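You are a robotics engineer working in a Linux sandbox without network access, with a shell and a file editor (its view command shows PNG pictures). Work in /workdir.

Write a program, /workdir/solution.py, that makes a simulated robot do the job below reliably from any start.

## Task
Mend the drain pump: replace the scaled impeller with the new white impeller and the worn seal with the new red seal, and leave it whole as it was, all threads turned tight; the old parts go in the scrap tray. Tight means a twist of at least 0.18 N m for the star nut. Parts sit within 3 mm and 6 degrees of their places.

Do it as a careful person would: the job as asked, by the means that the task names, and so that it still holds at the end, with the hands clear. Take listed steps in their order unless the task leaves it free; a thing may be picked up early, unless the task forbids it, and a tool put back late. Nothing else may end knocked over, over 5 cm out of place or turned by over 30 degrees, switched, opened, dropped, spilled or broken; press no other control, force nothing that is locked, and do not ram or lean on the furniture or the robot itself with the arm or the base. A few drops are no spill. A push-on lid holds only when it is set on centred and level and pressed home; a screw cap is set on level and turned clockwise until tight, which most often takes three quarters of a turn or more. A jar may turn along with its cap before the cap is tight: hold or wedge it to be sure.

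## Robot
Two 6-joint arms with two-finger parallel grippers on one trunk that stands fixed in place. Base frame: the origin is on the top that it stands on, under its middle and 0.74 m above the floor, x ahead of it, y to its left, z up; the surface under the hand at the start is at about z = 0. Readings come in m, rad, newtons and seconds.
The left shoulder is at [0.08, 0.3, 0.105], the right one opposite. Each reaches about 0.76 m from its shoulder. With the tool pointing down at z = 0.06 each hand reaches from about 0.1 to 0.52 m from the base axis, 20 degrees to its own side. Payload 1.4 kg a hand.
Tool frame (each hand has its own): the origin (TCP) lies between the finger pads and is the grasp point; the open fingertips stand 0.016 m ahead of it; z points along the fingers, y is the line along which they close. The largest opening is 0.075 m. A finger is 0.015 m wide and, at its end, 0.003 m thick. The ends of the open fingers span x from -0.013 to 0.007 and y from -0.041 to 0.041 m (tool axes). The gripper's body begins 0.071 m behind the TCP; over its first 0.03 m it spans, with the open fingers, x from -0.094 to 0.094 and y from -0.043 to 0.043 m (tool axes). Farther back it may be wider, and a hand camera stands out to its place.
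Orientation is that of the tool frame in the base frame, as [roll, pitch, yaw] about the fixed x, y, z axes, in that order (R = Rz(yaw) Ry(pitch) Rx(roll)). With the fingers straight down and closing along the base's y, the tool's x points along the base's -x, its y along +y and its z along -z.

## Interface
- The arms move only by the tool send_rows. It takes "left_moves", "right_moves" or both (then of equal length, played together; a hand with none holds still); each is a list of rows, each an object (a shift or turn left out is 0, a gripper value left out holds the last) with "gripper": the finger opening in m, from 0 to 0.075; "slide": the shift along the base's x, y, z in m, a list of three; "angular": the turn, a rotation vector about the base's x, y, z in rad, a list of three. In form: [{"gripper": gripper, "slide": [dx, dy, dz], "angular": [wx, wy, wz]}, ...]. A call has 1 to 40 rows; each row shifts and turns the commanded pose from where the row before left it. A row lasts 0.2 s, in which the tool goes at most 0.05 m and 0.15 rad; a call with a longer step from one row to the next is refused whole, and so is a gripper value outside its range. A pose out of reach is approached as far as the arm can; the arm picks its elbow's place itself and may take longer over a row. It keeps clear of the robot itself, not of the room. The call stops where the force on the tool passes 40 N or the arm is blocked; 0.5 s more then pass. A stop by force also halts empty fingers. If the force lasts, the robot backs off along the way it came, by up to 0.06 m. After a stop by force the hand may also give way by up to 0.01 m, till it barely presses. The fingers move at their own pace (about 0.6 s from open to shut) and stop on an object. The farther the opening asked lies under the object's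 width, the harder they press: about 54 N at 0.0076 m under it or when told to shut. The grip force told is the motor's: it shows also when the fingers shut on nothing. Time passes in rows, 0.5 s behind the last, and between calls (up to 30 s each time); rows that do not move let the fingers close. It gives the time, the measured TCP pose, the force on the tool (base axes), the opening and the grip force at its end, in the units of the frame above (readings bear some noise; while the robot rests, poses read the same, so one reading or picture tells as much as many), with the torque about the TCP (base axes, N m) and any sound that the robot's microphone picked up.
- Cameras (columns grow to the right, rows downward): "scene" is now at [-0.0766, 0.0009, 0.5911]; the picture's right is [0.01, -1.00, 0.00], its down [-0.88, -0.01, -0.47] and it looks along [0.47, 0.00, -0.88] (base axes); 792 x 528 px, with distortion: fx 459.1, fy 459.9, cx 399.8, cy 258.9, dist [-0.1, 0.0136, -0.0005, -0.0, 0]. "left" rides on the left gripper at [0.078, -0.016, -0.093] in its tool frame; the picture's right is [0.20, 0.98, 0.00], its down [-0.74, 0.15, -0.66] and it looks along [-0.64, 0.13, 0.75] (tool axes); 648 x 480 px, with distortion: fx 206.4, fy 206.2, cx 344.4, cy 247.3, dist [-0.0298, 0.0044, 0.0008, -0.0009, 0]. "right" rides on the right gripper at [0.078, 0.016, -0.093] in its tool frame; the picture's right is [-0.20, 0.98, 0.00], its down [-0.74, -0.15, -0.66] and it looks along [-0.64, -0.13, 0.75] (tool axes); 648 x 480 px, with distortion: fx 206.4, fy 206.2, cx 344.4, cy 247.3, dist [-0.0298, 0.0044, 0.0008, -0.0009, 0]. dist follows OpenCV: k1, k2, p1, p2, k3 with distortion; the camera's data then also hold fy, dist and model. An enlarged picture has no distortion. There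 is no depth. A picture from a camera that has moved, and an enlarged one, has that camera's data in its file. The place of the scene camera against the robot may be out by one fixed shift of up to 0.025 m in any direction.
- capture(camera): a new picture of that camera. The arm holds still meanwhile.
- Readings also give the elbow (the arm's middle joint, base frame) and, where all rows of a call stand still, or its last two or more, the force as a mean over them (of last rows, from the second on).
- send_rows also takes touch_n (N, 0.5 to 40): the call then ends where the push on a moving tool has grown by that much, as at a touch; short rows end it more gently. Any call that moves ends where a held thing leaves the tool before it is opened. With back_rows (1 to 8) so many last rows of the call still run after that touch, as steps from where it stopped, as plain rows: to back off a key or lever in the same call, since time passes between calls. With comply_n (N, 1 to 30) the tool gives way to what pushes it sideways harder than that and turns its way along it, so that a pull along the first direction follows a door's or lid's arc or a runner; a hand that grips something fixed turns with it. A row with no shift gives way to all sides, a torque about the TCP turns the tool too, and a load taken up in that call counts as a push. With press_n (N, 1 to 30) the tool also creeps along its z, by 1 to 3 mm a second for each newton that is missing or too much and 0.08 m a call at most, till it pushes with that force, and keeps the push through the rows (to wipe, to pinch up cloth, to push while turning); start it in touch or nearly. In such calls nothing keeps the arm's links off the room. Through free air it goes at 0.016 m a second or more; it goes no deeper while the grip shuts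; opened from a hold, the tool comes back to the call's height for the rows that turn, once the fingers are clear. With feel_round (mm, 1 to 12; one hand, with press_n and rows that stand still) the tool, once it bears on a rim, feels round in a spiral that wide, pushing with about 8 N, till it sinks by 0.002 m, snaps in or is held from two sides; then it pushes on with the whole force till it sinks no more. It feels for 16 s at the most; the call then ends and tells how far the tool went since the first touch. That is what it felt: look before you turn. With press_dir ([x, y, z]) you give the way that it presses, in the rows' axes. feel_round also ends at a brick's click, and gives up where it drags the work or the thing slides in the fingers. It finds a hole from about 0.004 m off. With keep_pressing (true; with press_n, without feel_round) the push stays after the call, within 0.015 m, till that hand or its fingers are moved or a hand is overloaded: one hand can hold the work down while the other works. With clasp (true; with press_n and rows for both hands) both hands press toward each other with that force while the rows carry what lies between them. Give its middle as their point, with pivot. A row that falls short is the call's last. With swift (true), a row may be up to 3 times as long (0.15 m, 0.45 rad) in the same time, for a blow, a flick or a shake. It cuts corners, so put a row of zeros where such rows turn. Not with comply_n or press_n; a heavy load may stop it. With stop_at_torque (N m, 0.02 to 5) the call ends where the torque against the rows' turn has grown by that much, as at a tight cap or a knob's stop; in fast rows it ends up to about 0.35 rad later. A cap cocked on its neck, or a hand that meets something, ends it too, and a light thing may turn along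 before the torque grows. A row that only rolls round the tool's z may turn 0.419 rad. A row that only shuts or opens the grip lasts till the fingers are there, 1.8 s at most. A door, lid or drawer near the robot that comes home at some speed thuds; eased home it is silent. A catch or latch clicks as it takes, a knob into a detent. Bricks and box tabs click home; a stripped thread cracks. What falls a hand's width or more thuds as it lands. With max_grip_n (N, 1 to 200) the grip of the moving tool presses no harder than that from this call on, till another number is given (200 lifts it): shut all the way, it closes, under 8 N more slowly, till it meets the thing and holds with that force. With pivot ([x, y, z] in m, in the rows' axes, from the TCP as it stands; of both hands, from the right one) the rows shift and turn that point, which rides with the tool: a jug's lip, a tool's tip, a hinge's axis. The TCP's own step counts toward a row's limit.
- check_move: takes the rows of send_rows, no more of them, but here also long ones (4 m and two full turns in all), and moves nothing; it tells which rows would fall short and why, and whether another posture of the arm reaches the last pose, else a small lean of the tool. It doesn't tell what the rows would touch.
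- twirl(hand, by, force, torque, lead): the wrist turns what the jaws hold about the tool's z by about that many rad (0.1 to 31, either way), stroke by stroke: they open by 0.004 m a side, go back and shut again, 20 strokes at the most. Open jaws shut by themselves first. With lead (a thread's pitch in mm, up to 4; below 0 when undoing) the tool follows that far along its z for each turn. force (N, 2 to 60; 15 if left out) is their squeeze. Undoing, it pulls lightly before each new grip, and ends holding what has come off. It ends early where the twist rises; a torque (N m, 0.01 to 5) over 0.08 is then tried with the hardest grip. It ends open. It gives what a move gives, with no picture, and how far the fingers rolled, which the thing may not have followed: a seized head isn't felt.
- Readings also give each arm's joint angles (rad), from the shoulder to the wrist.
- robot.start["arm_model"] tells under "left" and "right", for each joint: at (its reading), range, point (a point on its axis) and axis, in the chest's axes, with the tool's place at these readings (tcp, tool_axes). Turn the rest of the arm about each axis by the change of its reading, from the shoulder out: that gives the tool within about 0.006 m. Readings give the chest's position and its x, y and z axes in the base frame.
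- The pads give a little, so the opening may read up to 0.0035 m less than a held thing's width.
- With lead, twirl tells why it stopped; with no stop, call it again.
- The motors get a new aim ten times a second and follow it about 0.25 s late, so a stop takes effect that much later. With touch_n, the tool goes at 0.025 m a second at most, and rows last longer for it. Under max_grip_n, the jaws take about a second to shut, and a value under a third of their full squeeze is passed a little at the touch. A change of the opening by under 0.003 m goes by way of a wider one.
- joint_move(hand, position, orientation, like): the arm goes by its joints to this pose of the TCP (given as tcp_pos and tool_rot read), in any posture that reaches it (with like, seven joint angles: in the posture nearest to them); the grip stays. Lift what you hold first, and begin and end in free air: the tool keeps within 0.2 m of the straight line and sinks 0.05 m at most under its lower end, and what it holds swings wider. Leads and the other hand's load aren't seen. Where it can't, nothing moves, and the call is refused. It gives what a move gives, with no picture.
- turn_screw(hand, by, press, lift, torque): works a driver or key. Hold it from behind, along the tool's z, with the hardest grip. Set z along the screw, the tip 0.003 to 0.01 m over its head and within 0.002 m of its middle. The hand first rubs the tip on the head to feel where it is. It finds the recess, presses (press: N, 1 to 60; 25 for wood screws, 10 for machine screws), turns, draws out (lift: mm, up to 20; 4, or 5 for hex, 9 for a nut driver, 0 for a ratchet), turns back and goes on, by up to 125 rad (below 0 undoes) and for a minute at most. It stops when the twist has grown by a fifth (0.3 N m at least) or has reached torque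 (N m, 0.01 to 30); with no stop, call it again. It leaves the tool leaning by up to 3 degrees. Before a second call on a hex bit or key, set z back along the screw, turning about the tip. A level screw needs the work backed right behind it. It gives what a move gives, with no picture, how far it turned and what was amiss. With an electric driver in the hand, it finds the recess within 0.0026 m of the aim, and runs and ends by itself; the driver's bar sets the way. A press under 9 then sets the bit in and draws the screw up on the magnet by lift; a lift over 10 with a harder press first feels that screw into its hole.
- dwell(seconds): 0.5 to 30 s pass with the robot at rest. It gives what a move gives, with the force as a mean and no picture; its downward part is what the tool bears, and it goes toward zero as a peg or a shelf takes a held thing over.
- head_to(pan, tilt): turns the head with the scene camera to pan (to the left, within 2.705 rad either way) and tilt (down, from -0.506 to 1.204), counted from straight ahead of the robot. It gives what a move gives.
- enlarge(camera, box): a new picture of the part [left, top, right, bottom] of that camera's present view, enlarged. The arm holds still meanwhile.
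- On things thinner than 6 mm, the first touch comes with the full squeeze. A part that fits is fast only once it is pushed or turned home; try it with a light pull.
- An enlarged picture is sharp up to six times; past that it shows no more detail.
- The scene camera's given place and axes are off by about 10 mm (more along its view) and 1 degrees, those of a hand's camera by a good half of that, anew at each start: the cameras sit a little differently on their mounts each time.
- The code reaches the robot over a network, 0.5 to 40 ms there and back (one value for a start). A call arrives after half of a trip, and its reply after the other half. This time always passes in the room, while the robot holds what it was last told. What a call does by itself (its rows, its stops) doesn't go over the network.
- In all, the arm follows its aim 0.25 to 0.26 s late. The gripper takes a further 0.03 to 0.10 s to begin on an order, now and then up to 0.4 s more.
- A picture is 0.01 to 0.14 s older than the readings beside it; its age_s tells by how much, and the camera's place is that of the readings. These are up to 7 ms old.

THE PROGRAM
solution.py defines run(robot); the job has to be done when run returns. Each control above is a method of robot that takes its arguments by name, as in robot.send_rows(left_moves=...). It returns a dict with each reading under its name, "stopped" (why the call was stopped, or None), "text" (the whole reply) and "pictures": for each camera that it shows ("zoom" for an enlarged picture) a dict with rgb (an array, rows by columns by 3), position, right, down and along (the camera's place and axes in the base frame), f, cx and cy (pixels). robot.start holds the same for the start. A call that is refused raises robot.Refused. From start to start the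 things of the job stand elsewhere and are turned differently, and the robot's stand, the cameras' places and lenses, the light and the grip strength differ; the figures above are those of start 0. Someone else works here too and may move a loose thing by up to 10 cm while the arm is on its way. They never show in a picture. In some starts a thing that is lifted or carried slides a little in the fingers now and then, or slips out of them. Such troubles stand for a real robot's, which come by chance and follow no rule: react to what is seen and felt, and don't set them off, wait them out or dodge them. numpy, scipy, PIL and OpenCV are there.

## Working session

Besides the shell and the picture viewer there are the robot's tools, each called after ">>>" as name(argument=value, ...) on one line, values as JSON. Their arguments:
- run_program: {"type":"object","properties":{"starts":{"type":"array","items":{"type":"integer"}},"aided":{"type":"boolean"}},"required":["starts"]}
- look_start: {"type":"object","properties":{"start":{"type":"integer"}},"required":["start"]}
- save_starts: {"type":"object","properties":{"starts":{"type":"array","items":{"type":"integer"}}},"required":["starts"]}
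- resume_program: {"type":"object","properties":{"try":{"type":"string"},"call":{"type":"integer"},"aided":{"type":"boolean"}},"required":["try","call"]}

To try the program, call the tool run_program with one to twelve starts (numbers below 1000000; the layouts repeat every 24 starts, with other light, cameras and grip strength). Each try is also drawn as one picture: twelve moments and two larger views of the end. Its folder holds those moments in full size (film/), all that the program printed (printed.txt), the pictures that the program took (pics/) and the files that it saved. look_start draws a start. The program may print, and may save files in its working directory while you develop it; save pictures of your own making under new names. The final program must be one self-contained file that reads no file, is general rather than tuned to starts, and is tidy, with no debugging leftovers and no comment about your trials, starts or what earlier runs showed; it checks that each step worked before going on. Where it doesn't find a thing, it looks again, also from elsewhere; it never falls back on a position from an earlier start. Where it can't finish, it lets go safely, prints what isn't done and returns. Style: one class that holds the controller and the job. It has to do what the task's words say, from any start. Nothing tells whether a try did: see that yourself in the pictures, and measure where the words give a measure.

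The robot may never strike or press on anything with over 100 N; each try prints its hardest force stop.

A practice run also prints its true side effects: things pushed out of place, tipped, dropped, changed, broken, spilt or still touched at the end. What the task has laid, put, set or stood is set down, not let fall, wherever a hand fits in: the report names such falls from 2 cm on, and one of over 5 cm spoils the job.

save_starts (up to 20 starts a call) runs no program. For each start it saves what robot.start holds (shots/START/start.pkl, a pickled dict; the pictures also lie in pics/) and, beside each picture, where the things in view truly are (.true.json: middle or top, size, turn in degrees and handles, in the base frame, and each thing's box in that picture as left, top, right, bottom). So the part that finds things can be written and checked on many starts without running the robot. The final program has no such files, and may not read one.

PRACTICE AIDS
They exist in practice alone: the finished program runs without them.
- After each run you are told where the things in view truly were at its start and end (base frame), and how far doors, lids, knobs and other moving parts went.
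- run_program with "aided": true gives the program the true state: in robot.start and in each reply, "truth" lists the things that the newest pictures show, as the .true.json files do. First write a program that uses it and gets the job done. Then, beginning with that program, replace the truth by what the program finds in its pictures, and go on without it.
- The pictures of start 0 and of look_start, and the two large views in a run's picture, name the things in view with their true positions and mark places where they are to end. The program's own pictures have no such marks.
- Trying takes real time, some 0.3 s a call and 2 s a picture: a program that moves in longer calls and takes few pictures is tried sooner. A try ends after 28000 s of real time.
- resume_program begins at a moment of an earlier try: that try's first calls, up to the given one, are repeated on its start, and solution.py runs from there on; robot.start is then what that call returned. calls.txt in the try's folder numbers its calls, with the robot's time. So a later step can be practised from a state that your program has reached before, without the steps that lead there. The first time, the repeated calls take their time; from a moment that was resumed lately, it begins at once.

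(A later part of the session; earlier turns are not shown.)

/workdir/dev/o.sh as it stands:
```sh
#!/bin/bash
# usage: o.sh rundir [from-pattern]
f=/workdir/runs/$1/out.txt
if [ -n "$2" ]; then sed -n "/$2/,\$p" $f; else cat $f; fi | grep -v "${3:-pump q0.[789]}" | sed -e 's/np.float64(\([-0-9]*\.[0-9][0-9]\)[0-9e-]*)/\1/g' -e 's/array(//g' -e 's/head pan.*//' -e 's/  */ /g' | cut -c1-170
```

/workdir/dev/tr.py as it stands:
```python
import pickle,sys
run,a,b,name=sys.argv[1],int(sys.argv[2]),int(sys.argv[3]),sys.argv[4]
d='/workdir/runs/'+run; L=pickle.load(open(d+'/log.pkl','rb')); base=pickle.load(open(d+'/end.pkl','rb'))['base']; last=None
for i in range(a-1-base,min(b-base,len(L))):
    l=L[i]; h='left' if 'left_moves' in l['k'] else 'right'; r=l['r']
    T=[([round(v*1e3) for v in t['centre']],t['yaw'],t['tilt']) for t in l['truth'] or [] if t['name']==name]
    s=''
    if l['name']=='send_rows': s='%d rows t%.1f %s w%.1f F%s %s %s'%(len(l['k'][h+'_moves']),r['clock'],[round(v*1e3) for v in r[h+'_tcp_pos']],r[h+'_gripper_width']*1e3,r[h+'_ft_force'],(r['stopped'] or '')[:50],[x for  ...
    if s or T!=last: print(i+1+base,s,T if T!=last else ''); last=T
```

>>> resume_program(try="017_start40", call=300, aided=true)

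```text
start 40: the program ran to its end; ended at 1606 s after 781 calls; force stops 0; side effects: none; picture: runs/019_start40/film.png
truly, at the start (base frame, m): white impeller middle [0.337, -0.19, 0.027], turned 72.0 degrees; red seal middle [0.174, -0.225, 0.021], turned -115.0 degrees; pump housing middle [0.167, 0.05, 0.091], turned -90.0 degrees; clamp ring middle [0.2, 0.05, 0.097], turned -90.0 degrees; star nut middle [0.243, 0.05, 0.105], turned -90.0 degrees; star nut middle [0.156, 0.1, 0.105], turned -90.0 degrees; star nut middle [0.156, 0.0, 0.105], turned -90.0 degrees; scrap top [0.278, 0.341, 0.004], turned -72.0 degrees; scrap tray middle [0.278, 0.341, 0.015], turned -72.0 degrees; bench meter middle [0.49, -0.41, 0.045], turned -90.0 degrees; second bench meter range knob middle [0.363, -0.471, 0.05], turned to 0.0 degrees (shut 0.0, open 180.0); spares block middle [0.188, -0.196, 0.011], turned -115.0 degrees; pump leaflet middle [0.502, -0.004, 0.133], turned -85.0 degrees; notebook middle [0.505, -0.694, 0.007], turned -95.0 degrees
truly, at the end (base frame, m): red seal middle [0.185, 0.05, 0.058], turned 147.0 degrees; pump housing middle [0.167, 0.05, 0.091], turned -90.0 degrees; clamp ring middle [0.2, 0.051, 0.097], turned -90.0 degrees; star nut middle [0.243, 0.05, 0.105], turned 18.0 degrees; star nut middle [0.156, 0.1, 0.105], turned -18.0 degrees; star nut middle [0.156, 0.0, 0.105], turned -66.0 degrees; scaled impeller middle [0.268, 0.381, 0.031], turned -5.0 degrees; worn seal middle [0.289, 0.316, 0.007], turned -83.0 degrees; scrap top [0.277, 0.346, 0.004], turned -71.0 degrees; second bench meter range knob middle [0.363, -0.471, 0.05], turned to 0.0 degrees (shut 0.0, open 180.0); spares block middle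 [0.188, -0.195, 0.011], turned -116.0 degrees; pump leaflet middle [0.502, -0.004, 0.133], turned -85.0 degrees; bench meter middle [0.49, -0.41, 0.045], turned -90.0 degrees; door lock middle [0.135, -0.845, 0.01], turned -82.0 degrees; scrap tray middle [0.277, 0.346, 0.015], turned -71.0 degrees; notebook middle [0.505, -0.694, 0.007], turned -95.0 degrees
truly, parts that move: second bench meter range knob turns from 0 (shut) to 180 (open) degrees: 0 at the start, 0 to 0 on the way, 0 at the end
```

```bash
cd /workdir; r=$(ls runs | tail -1); dev/o.sh $r | grep -v "line up\|held q0.[789]\|nut q\|stroke\|short stopped" | head -120
```

```text
300/504 ===== fit the white impeller
303/514 eye 0.97 [ 11.9 -1.8 -11.9 0. 0. -0. ]
310/527 plan white impeller right -20.5 [-0. -0.1 -0.3]
312/534 relocate white impeller 0.8373547 [-0.1 -1.2 -4.7] TRUE [337, -190, 27] yaw 72.0 tilt 0
314/537 standing q0.84 [ 0.7 -0.2 -0. 0.2 1. 0.4]
316/539 standing q0.82 [ 0.7 0.3 -0.3 0.3 1. 0.1]
323/547 TEST DROP white impeller [ 334.2 -189.6 123.8]
325/549 MISHAP LookupError('a part slipped out of the fingers') 
329/553 way 0.62 q0.84 lean 1.29>1.28 [ 350.8 -183.5 4.7]
329/553 relocate white impeller 0.65867835 [-11.3 -5.9 -68.8] TRUE [327, -195, 17] yaw 102.0 tilt 74
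330/553 plan white impeller right -16.9 [ 0.1 -0.6 0.1]
334/560 relocate white impeller 0.3172243 [-59.6 -21.4 33.2] TRUE [327, -195, 17] yaw 102.0 tilt 74
336/560 way 0.76 q0.54 lean 2.30>2.25 [ 323.9 -171.5 44.3]
336/560 way 0.75 q0.81 lean 1.29>1.29 [ 349.7 -184. 9.1]
337/560 search white impeller 0.6988803 [ 349.7 -184. 9.1]
338/560 plan white impeller right -17.0 [ 0.1 -0.6 0.1]
341/570 way 0.71 q0.84 lean 1.29>1.28 [ 350.4 -182.9 4.3]
341/570 relocate white impeller 0.7077473 [ 0.6 1. -4.9] TRUE [327, -195, 17] yaw 102.0 tilt 74
343/574 standing q0.83 [-0.5 -0. 0. 0. 0.1 0. ]
345/576 standing q0.75 [-0.3 -0. -1.7 2.4 -2.7 8.8]
350/581 park white impeller [ 68. -76. 0.] [ 0.6 -0.3 -2.1]
353/589 place taken 0 153
361/597 set down white impeller [ 65.1 -71.3 -0.6] lag 5.3 [0.9, -0.2, 2.2]
365/600 standing q0.83 [ 0.8 3.4 -0.5 0.7 -1.2 -0.2]
367/608 plan white impeller left -79.8 [ 0. 0. -0.3]
371/620 way 0.89 q0.84 lean 0.00>0.01 [ 70.1 -72. 2.7]
371/620 relocate white impeller 0.79425454 [ 4.3 2.7 3.2] TRUE [69, -71, 27] yaw 23.0 tilt 0
373/624 standing q0.89 [-0.6 -0. 0.2 -0.4 0.3 -0.1]
375/626 standing q0.83 [-0.2 0. 0.1 -0.5 0.3 0.2]
377/629 MISHAP LookupError('the fingers missed the white impeller') 
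380/633 plan white impeller left -76.2 [ 0. 0. -0.3]
383/638 way 0.89 q0.85 lean 0.00>0.01 [ 69.5 -72.5 2.7]
384/638 relocate white impeller 0.80541617 [ 0.2 -0.2 -0.3] TRUE [69, -71, 27] yaw 26.0 tilt 0
386/644 standing q0.85 [ 0.1 0.7 0. -0.3 0.3 -0.1]
388/645 standing q0.83 [-0.8 0. 0.3 -0.4 0.2 0.2]
390/650 MISHAP LookupError('a part slipped out of the fingers') 
394/654 way 0.85 q0.65 lean 1.29>1.29 [ 71.9 -59.3 11.5]
395/654 relocate white impeller 0.60324496 [ 3.4 14.6 -17.3] TRUE [97, -54, 16] yaw -85.0 tilt 74
396/654 plan white impeller left -33.9 [-0.6 0. -1.6]
399/665 relocate white impeller 0.3255658 [ 63. 20.1 33.2] TRUE [97, -54, 16] yaw -85.0 tilt 74
401/665 way 0.82 q0.62 lean 1.29>1.28 [ 72.6 -59.1 6.7]
401/665 search white impeller 0.55960333 [ 72.6 -59.1 6.7]
402/665 plan white impeller left -35.2 [-0.6 0. -1.6]
405/672 way 0.84 q0.82 lean 1.29>1.31 [ 69.9 -57.3 10.1]
405/672 relocate white impeller 0.7513751 [-2.7 1.7 3.4] TRUE [97, -54, 16] yaw -85.0 tilt 74
407/676 standing q0.82 [ 0.3 -0.8 -0.6 -0.1 -0.1 0.1]
409/678 standing q0.70 [-0.8 1.4 -0.6 0.7 -0.1 3. ]
414/683 park white impeller [332. -4. 0.] [ 0.7 -0.1 -1.8]
417/690 place taken 0 157
425/698 set down white impeller [336.6 -3.5 2.2] lag 5.8 [-0.1, -0.1, 0.3]
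429/701 standing q0.73 [-1.3 -0.1 2.5 -0.1 -0.2 -0.2]
430/701 plan white impeller left -17.5 [ 0. 0. -1.]
433/708 way 0.89 q0.85 lean 0.00>0.00 [336.7 -2.5 -0.4]
434/708 relocate white impeller 0.8002834 [ 1.2 1.5 -2.9] TRUE [334, -4, 27] yaw -71.0 tilt 0
436/714 standing q0.89 [-0.8 0.3 0.1 0. -0.1 -0.1]
438/716 standing q0.87 [-0.1 -0.4 0.2 -0.1 -0.2 0.5]
469/739 inserted white impeller aside 0.7 above 0.8 askew 0.9 [0.4, 0.4, 3.7]
474/742 fitted white impeller q0.89 aside 0.8 above 0.7 askew 0.0 TRUE [185, 49, 53] yaw -32.0 tilt 0
474/742 ===== fit the red seal
476/752 plan red seal right -22.3 [ 0. 0. -1.2]
478/758 relocate red seal 0.7602377 [-6.9 5. 14.3] TRUE [174, -225, 21] yaw -115.0 tilt 0
480/760 standing q0.93 [ 0.6 0.8 0. -0.9 0.9 0.2]
482/761 standing q0.85 [-0.1 1. -0.1 -1.1 0.9 0.1]
495/775 TEST DROP red seal [ 177.4 -125.9 184.5]
497/780 MISHAP LookupError('a part slipped out of the fingers') 
501/783 way 0.98 q0.98 lean 0.00>0.01 [198.4 -65.6 -3. ]
501/783 relocate red seal 0.9751045 [ 19. 58.9 -183.7] TRUE [198, -65, 3] yaw 50.0 tilt 180
503/790 plan red seal left -28.3 [ 0. 0. -0.5]
507/800 way 0.87 q0.99 lean 0.00>0.01 [197.8 -64.7 0.8]
507/800 relocate red seal 0.9239891 [-0.6 0.9 3.7] TRUE [198, -65, 3] yaw 50.0 tilt 180
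509/802 standing q1.00 [-1.8 -0.3 0.1 -0.2 0. -0.3]
511/804 standing q0.98 [ 1.3 -0.1 -0.2 -0.3 -0.1 0.4]
519/811 held q1.00 moved [-0.5 -1.6 -0.1 -0.3 0. -0. ]
543/828 inserted red seal aside 0.5 above 0.1 askew 0.1 [0.0, -0.2, 3.5]
548/831 fitted red seal q0.98 aside 0.2 above 0.0 askew 0.2 TRUE [185, 50, 59] yaw 147.0 tilt 180
548/831 ===== fit the housing
549/831 plan housing left -5.4 [ 0. 0. 0.]
551/838 relocate housing 0.8990081 [-0. 3.5 -1.3] TRUE [441, 324, 31] yaw -4.0 tilt 0
553/843 standing q0.95 [ 0.4 -0.9 1.1 0.3 -0.7 -0.1]
555/846 standing q0.93 [-0.7 0.5 0.1 0.2 -0.7 0. ]
562/854 TEST DROP housing [ 439.4 347.6 118.3]
564/858 MISHAP LookupError('a part slipped out of the fingers') 
568/862 way 0.80 q0.90 lean 0.00>0.01 [516.3 327.4 -0.9]
568/862 way 0.71 q0.90 lean 0.00>0.01 [516.3 327.4 -0.9]
568/862 way 0.71 q0.90 lean 0.00>0.01 [516.3 327.4 -0.9]
568/862 relocate housing 0.8041707 [ 39.9 -26.4 -83.6] TRUE [503, 307, 31] yaw -31.0 tilt 0
569/862 plan housing left -9.1 [-0. -0.2 -0. ]
572/871 way 0.87 q0.95 lean 0.00>0.01 [513.6 326.6 -3.3]
572/871 way 0.75 q0.95 lean 0.00>0.01 [513.6 326.6 -3.3]
572/871 way 0.69 q0.95 lean 0.00>0.01 [513.6 326.6 -3.3]
572/871 relocate housing 0.8863099 [-2.7 -0.7 -2.4] TRUE [503, 307, 31] yaw -31.0 tilt 0
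574/878 standing q0.96 [-1.1 -1.1 0.6 0.3 -0.6 -0.1]
576/881 standing q0.91 [-0.1 0.5 -0.3 0.3 -0.6 0. ]
606/904 inserted housing aside 0.6 above 0.7 askew 0.6 [0.6, 0.8, 1.8]
611/907 fitted housing q0.92 aside 0.9 above 0.4 askew 0.3 TRUE [167, 50, 92] yaw -90.0 tilt 0
611/907 ===== fit the clamp ring
612/907 plan clamp ring left -15.0 [ 0. 0. 0.]
614/916 relocate clamp ring 0.78323734 [-1.3 4.1 -0.7] TRUE [219, 523, 9] yaw 19.0 tilt 0
616/921 standing q0.92 [-0.1 0.1 0.5 1.1 -0.2 0. ]
618/923 standing q0.94 [-0.4 0.2 0. 1. -0.4 0.1]
624/930 TEST DROP clamp ring [ 221.1 513.4 126.6]
626/935 MISHAP LookupError('a part slipped out of the fingers') 
630/938 way 0.69 q0.95 lean 0.00>0.02 [219.6 519.3 -0.3]
630/938 way 0.59 q0.62 lean 3.14>2.98 [ 220.7 517.4 14. ]
630/938 relocate clamp ring 0.79022354 [ -3.9 2.4 -106.3] TRUE [217, 527, 9] yaw 21.0 tilt 0
631/938 plan clamp ring left -15.3 [ 0. 0. -0.2]
634/944 way 0.68 q0.95 lean 0.00>0.02 [219.7 517.8 -0.3]
634/944 way 0.23 q0.60 lean 3.14>3.02 [ 218.5 517.7 14.7]
634/944 relocate clamp ring 0.7861337 [ 0.1 -1.5 -0. ] TRUE [217, 527, 9] yaw 21.0 tilt 0
636/949 standing q0.95 [-0.6 -0.2 0.1 1.3 -0.4 -0.1]
638/951 standing q0.96 [-0.4 0.1 -0.2 1.3 -0.7 0.1]
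674/980 inserted clamp ring aside 1.1 above 0.3 askew 0.1 [-0.7, -0.3, 2.6]
679/984 fitted clamp ring q0.90 aside 1.0 above 0.3 askew 0.4 TRUE [200, 51, 97] yaw -90.0 tilt 0
679/984 ===== screw on the first nut
680/984 plan first nut left -2.2 [ 0. 0. -1.]
682/990 relocate first nut 0.9264175 [-0.1 0. -4.6] TRUE [281, 189, 13] yaw -68.0 tilt 0
684/993 standing q0.86 [ 0.1 1.7 3.8 0.5 -0.1 4. ]
686/994 standing q0.92 [-0.8 -0.2 0.2 0.1 0. -0.2]
693/1002 TEST DROP first nut [ 282. 194.3 72.4]
695/1005 MISHAP LookupError('a part slipped out of the fingers') 
```

```bash
cd /workdir; dev/o.sh 019_start40 "695/1005" | sed 's/^//' >/dev/null 2>&1; dev/o.sh 019_start40 "TEST DROP first nut" | grep -v "line up\|held q0.[789]\|nut q\|stroke\|short stopped" | head -100; python3 dev/tr.py 019_start40 372 392 "white impeller" | cut -c1-150
```

```text
693/1002 TEST DROP first nut [ 282. 194.3 72.4]
695/1005 MISHAP LookupError('a part slipped out of the fingers') 
699/1009 way 0.87 q0.86 lean 1.57>1.55 [ 278.1 203.7 13.9]
699/1009 relocate first nut 0.8057295 [-13.1 15.8 -42.3] TRUE [268, 214, 13] yaw -149.0 tilt 90
700/1009 plan first nut left -44.9 [-0.4 -0.6 -0.7]
703/1017 way 0.81 q0.76 lean 1.57>1.56 [ 274.9 205. 13.5]
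703/1017 way 0.79 q0.67 lean 1.57>1.56 [ 254.9 236.5 13.5]
703/1017 way 0.76 q0.65 lean 1.17>1.40 [ 274.4 204.9 10.3]
705/1017 relocate first nut 0.6830033 [-3.1 1.3 -0.4] TRUE [268, 214, 13] yaw -149.0 tilt 90
707/1025 standing q0.70 [ 0.2 -0.8 1.1 -0.1 0.4 0.4]
709/1026 standing q0.53 [ 0.7 -0.7 -0.9 -2.3 -0.6 0. ]
714/1031 park first nut [ 308. 176. 0.] [-0.7 -0.2 1.8]
718/1041 place taken 0 105
722/1046 MISHAP LookupError('something is in the way of the first nut') 
723/1046 park first nut [ 428. 296. 0.] [-0.8 0.1 1.5]
726/1051 place taken 0 109
734/1059 set down first nut [429. 297.3 -1. ] lag 5.3 [-0.1, 0.2, 3.0]
738/1062 standing q1.00 [-1.1 0. -2.6 -2.4 -0.5 -0. ]
740/1066 plan first nut left -0.9 [ 0. 0. 0.3]
743/1073 way 0.94 q0.61 lean 3.14>3.05 [ 431.4 300.3 32.7]
743/1073 way 0.92 q0.54 lean 1.17>1.18 [ 448.6 308.8 6.9]
743/1073 way 0.91 q0.58 lean 1.17>1.13 [ 446. 314. 4.3]
743/1073 way 0.89 q0.66 lean 0.00>0.01 [432.5 301.2 -4.1]
743/1073 relocate first nut 0.6239177 [ 3.7 2.9 -1.6] TRUE [432, 299, 13] yaw 73.0 tilt 0
745/1077 standing q0.69 [-0.4 0.4 0.7 1.3 -0.2 -0.3]
747/1079 standing q0.81 [-0.7 -0.2 0.7 0.7 -0.3 0.2]
767/1096 inserted first nut aside 0.1 above 6.7 askew 0.8 [0.7, 0.1, 2.2]
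809/1180 ===== screw on the second nut
810/1180 plan second nut left -1.6 [ 0. 0. 0.2]
812/1185 relocate second nut 0.92527276 [ 2.1 0.4 -3.5] TRUE [212, 189, 13] yaw 12.0 tilt 0
814/1188 standing q0.71 [-1.1 2.2 4.6 0.3 -0.2 0. ]
816/1189 standing q0.67 [-0.4 0.1 0.3 0.3 0. -0.4]
821/1196 TEST DROP second nut [ 208.2 190.7 164.7]
823/1199 MISHAP LookupError('a part slipped out of the fingers') 
828/1205 fallen on seat 0.15 (3.36, 3.82, 0.02) TRUE [210, 188, 13] yaw 12.0 tilt 0
830/1205 way 0.93 q0.63 lean 0.00>0.02 [ 210.6 188.8 0.6]
830/1205 way 0.85 q0.51 lean 1.17>1.15 [ 228. 192.8 10.3]
831/1205 way 0.52 q0.54 lean 1.57>1.27 [ 474.9 -226. 6.2]
831/1205 relocate second nut 0.6098539 [ -0.1 0.3 -145.1] TRUE [210, 188, 13] yaw 12.0 tilt 0
832/1205 plan second nut left -1.6 [ 0. 0. 0.2]
835/1217 way 0.91 q0.56 lean 3.14>3.03 [ 211.6 187.4 32.3]
835/1217 way 0.89 q0.67 lean 0.00>0.06 [212.1 189.8 -2.1]
835/1217 way 0.88 q0.59 lean 1.17>1.11 [ 227. 195.3 8.3]
835/1217 relocate second nut 0.63426125 [ 1.6 1. -2.7] TRUE [210, 188, 13] yaw 12.0 tilt 0
837/1221 standing q0.73 [-1.5 2.1 2.4 0.4 0.1 -0.8]
839/1223 standing q0.74 [-0.9 -0.1 0.1 0.7 0. -0.3]
849/1233 held q0.69 moved [-0.1 0. 0.1 -0.1 -0. -1.1]
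852/1236 held q0.67 moved [-0. 0. 0.1 -0.1 -0.1 0.2]
855/1238 held q0.69 moved [ 0.1 -0.1 -0.2 0.4 0. 0.5]
858/1241 held q0.69 moved [ 0. 0. -0. 0.1 -0. -0. ]
864/1245 held q0.69 moved [-0.1 0.4 0.4 -0.6 -0.1 -1.1]
874/1253 inserted second nut aside 0.3 above 6.8 askew 1.5 [0.0, -0.5, 4.5]
919/1345 ===== screw on the third nut
920/1345 plan third nut left -2.3 [ 0. 0. -1.2]
922/1352 relocate third nut 0.8650197 [ 2. -7. -5.3] TRUE [129, -106, 13] yaw -87.0 tilt 0
924/1355 standing q0.84 [ 1.5 1.9 4.8 -0.3 -0.2 2.5]
926/1357 standing q0.82 [-0.3 0. -0.2 -0.6 0. 0.8]
932/1367 TEST DROP third nut [154. -1.5 183.4]
934/1370 MISHAP LookupError('a part slipped out of the fingers') 
939/1376 fallen on seat 0.20 (3.67, 2.92, 0.07) TRUE [101, -84, 13] yaw 26.0 tilt 90
941/1376 way 0.92 q0.85 lean 1.57>1.53 [107.7 -96.7 12.6]
941/1376 way 0.90 q0.85 lean 1.17>1.51 [107.3 -98.3 10.9]
941/1376 way 0.85 q0.51 lean 0.00>0.15 [ 96.6 -77.7 -3. ]
942/1376 way 0.50 q0.58 lean 1.57>1.26 [ 475.1 -221.8 8.4]
942/1376 relocate third nut 0.8165105 [ -50.1 -92.2 -153.6] TRUE [101, -84, 13] yaw 26.0 tilt 90
944/1389 plan third nut right -204.6 [ 0.2 -0.3 0.6]
948/1400 way 0.95 q0.72 lean 1.57>1.56 [107.7 -97.4 12.6]
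950/1400 relocate third nut 0.7013334 [ 0. -0.7 -0. ] TRUE [101, -84, 13] yaw 26.0 tilt 90
952/1409 standing q0.83 [ 0.3 1.5 0.3 0.9 0.7 -0.1]
954/1411 standing q0.88 [ 0.4 -0.3 0.6 -0.7 -0.3 -0.5]
959/1416 allowed right hand would fall short: row 7 (row 7: the arm would meet the robot's body; short by 0.023 m and 0.0 rad; no clear posture reaches the last pose f
960/1416 park third nut [ 128. -100. 0.] [ 0.4 -0.7 0.5]
963/1421 place taken 0 105
972/1430 set down third nut [130.8 -95.7 -1.7] lag 5.4 [0.2, 0.9, 0.4]
976/1433 standing q0.59 [ 1.8 2.1 -5.4 -1.5 -2.3 0.2]
979/1443 plan third nut left -31.1 [ 0. -0.4 0. ]
983/1454 way 0.92 q0.62 lean 1.17>1.15 [ 128.2 -119.5 5.6]
983/1454 way 0.92 q0.71 lean 1.17>1.16 [ 127.8 -116.2 9. ]
983/1454 way 0.86 q0.54 lean 1.57>1.64 [ 128.4 -117.9 10.4]
983/1454 way 0.84 q0.52 lean 1.57>1.63 [123.6 -83.1 16. ]
984/1454 relocate third nut 0.6828031 [-4.2 0.9 2.7] TRUE [130, -103, 12] yaw -47.0 tilt 65
986/1461 standing q0.68 [ 0.2 -1.5 -0.5 -2.9 0.8 -0.7]
988/1463 standing q0.88 [ 0.1 -0.5 -0.1 -1.8 0.4 0.5]
993/1468 park third nut [ 200. 200. 0.] [-0.3 0.6 0.5]
996/1476 place taken 0 105
1004/1483 set down third nut [ 196.9 201.9 1.7] lag 5.5 [1.2, 0.0, 1.3]
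1008/1486 standing q0.95 [ 0.3 0.6 1.9 -1.7 -0.3 0.3]
1009/1486 plan third nut left -1.6 [ 0. 0. 0.8]
1012/1493 way 0.88 q0.55 lean 3.14>3.10 [ 201. 201.2 33.2]
1012/1493 way 0.85 q0.69 lean 0.00>0.02 [200.1 200.4 -2. ]
1012/1493 relocate third nut 0.6389348 [ 3.1 -0.8 -3.9] TRUE [200, 199, 13] yaw 7.0 tilt 0
1014/1498 standing q0.74 [-1.1 -0.2 2.1 0.7 0.1 0. ]
1016/1500 standing q0.77 [-0.5 -0.1 -0.1 0.5 -0.2 0.1]
1039/1518 inserted third nut aside 0.1 above 6.3 askew 0.7 [-0.6, -1.4, 3.2]
1081/1606 ===== tighten the first nut
1081/1606 END real 1710
372 6 rows t624.1 [67, -72, 99] w25.9 F[-0.5, -0.9, -0.7]   [([69, -71, 27], 23.0, 0)]
374 5 rows t625.9 [67, -72, 70] w25.9 F[-0.7, -0.3, 0.4]   
376 2 rows t627.1 [67, -72, 66] w25.9 F[-0.2, -1.1, 0.1]   
377 1 rows t628.6 [67, -71, 64] w14.9 F[0.5, 2.2, 0.2]   [([69, -71, 27], 26.0, 0)]
378 1 rows t629.5 [66, -72, 64] w30.0 F[-0.5, -1.0, 0.2]   
379 12 rows t632.9 [68, -73, 184] w74.9 F[-0.1, 0.5, -0.8]   
381 9 rows t638.5 [67, -72, 142] w25.9 F[0.2, 1.4, -0.7]   
385 7 rows t643.5 [67, -72, 98] w25.9 F[0.3, 0.8, -0.1]   
387 5 rows t645.4 [66, -71, 68] w25.9 F[-0.1, 0.0, -0.8]   
389 1 rows t647.2 [66, -71, 68] w11.3 F[0.1, 0.4, 0.7]   [([69, -71, 27], 26.0, 1)]
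390 9 rows t650.3 [66, -72, 94] w0.0 F[0.7, 0.0, -0.2] stopped in row 9 (left hand): the held thing left   [([97, -54, 16], -85.0, 74)]
391 1 rows t651.2 [66, -72, 94] w30.0 F[-0.2, -1.1, 0.0]   
392 11 rows t654.4 [67, -72, 185] w74.9 F[0.4, 0.0, 0.0]   sed: -e expression #1, char 6: unknown command: '1'
```

```bash
cd /workdir; python3 dev/tr.py 019_start40 714 723 "star nut" | cut -c1-220; python3 dev/tr.py 019_start40 962 977 "star nut" | cut -c1-220; python3 dev/show.py 019_start40 709 718 743 835 976 983 w=520 cols=3 raw=1
```

```text
714  [([267, 214, 40], -145.0, 90), ([212, 189, 13], 12.0, 0), ([129, -106, 13], -87.0, 0)]
715 40 rows t1040.7 [309, 183, 98] w24.7 F[0.0, 0.0, -0.1]   [([307, 175, 85], 63.0, 3), ([212, 189, 13], 12.0, 0), ([129, -106, 13], -87.0, 0)]
716 1 rows t1041.4 [309, 183, 98] w24.7 F[0.3, 0.6, -0.8]   
719 9 rows t1043.9 [318, 182, 52] w24.7 F[-2.1, 1.8, 10.7]   [([315, 175, 39], 64.0, 4), ([212, 189, 13], 12.0, 0), ([129, -106, 13], -87.0, 0)]
720 1 rows t1044.6 [318, 182, 51] w24.7 F[-0.7, 1.0, 14.0]   
721 1 rows t1045.3 [318, 182, 52] w24.7 F[-0.9, 2.8, 15.0]   [([315, 175, 40], 64.0, 3), ([212, 189, 13], 12.0, 0), ([129, -106, 13], -87.0, 0)]
722 1 rows t1046.0 [316, 182, 53] w24.7 F[1.3, 0.3, 5.7]   
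962  [([243, 50, 105], 18.0, 0), ([156, 100, 105], -18.0, 0), ([126, -102, 81], -41.0, 70)]
964 9 rows t1423.8 [129, -108, 32] w24.7 F[0.3, 0.6, 0.9]   [([243, 50, 105], 18.0, 0), ([156, 100, 105], -18.0, 0), ([128, -104, 23], -42.0, 70)]
965 1 rows t1424.5 [130, -108, 28] w24.7 F[-0.8, 0.2, 0.5]   [([243, 50, 105], 18.0, 0), ([156, 100, 105], -18.0, 0), ([129, -104, 20], -42.0, 70)]
966 1 rows t1425.2 [130, -108, 27] w24.7 F[-0.1, 0.4, 0.1]   [([243, 50, 105], 18.0, 0), ([156, 100, 105], -18.0, 0), ([129, -104, 18], -42.0, 70)]
967 1 rows t1425.9 [129, -108, 23] w24.7 F[-0.3, 0.6, 1.5]   [([243, 50, 105], 18.0, 0), ([156, 100, 105], -18.0, 0), ([129, -105, 14], -42.0, 70)]
968 1 rows t1426.6 [130, -108, 22] w24.7 F[0.3, -0.4, -0.7]   [([243, 50, 105], 18.0, 0), ([156, 100, 105], -18.0, 0), ([129, -104, 13], -43.0, 70)]
969 1 rows t1427.4 [132, -106, 21] w24.7 F[-0.6, -0.3, 2.3]   [([243, 50, 105], 18.0, 0), ([156, 100, 105], -18.0, 0), ([131, -102, 12], -44.0, 69)]
970 1 rows t1428.1 [132, -103, 21] w24.7 F[-0.2, 0.1, 3.1]   [([243, 50, 105], 18.0, 0), ([156, 100, 105], -18.0, 0), ([132, -99, 12], -45.0, 69)]
971 1 rows t1428.8 [134, -101, 21] w24.7 F[0.1, -0.4, 4.4]   [([243, 50, 105], 18.0, 0), ([156, 100, 105], -18.0, 0), ([133, -97, 12], -47.0, 68)]
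972 1 rows t1429.5 [133, -103, 21] w24.7 F[0.2, 0.9, 0.4]   [([243, 50, 105], 18.0, 0), ([156, 100, 105], -18.0, 0), ([132, -98, 12], -46.0, 68)]
973 2 rows t1430.4 [130, -106, 21] w24.7 F[0.5, 0.6, 0.4]   [([243, 50, 105], 18.0, 0), ([156, 100, 105], -18.0, 0), ([129, -102, 12], -43.0, 69)]
974 1 rows t1431.3 [131, -106, 22] w39.8 F[-0.7, -0.2, -0.5]   [([243, 50, 105], 18.0, 0), ([156, 100, 105], -18.0, 0), ([130, -103, 12], -47.0, 65)]
975 5 rows t1432.9 [130, -108, 50] w39.8 F[-1.9, 0.5, -1.1]   
977 40 rows t1442.1 [193, -507, 188] w74.9 F[0.3, 0.5, -0.5]   
```

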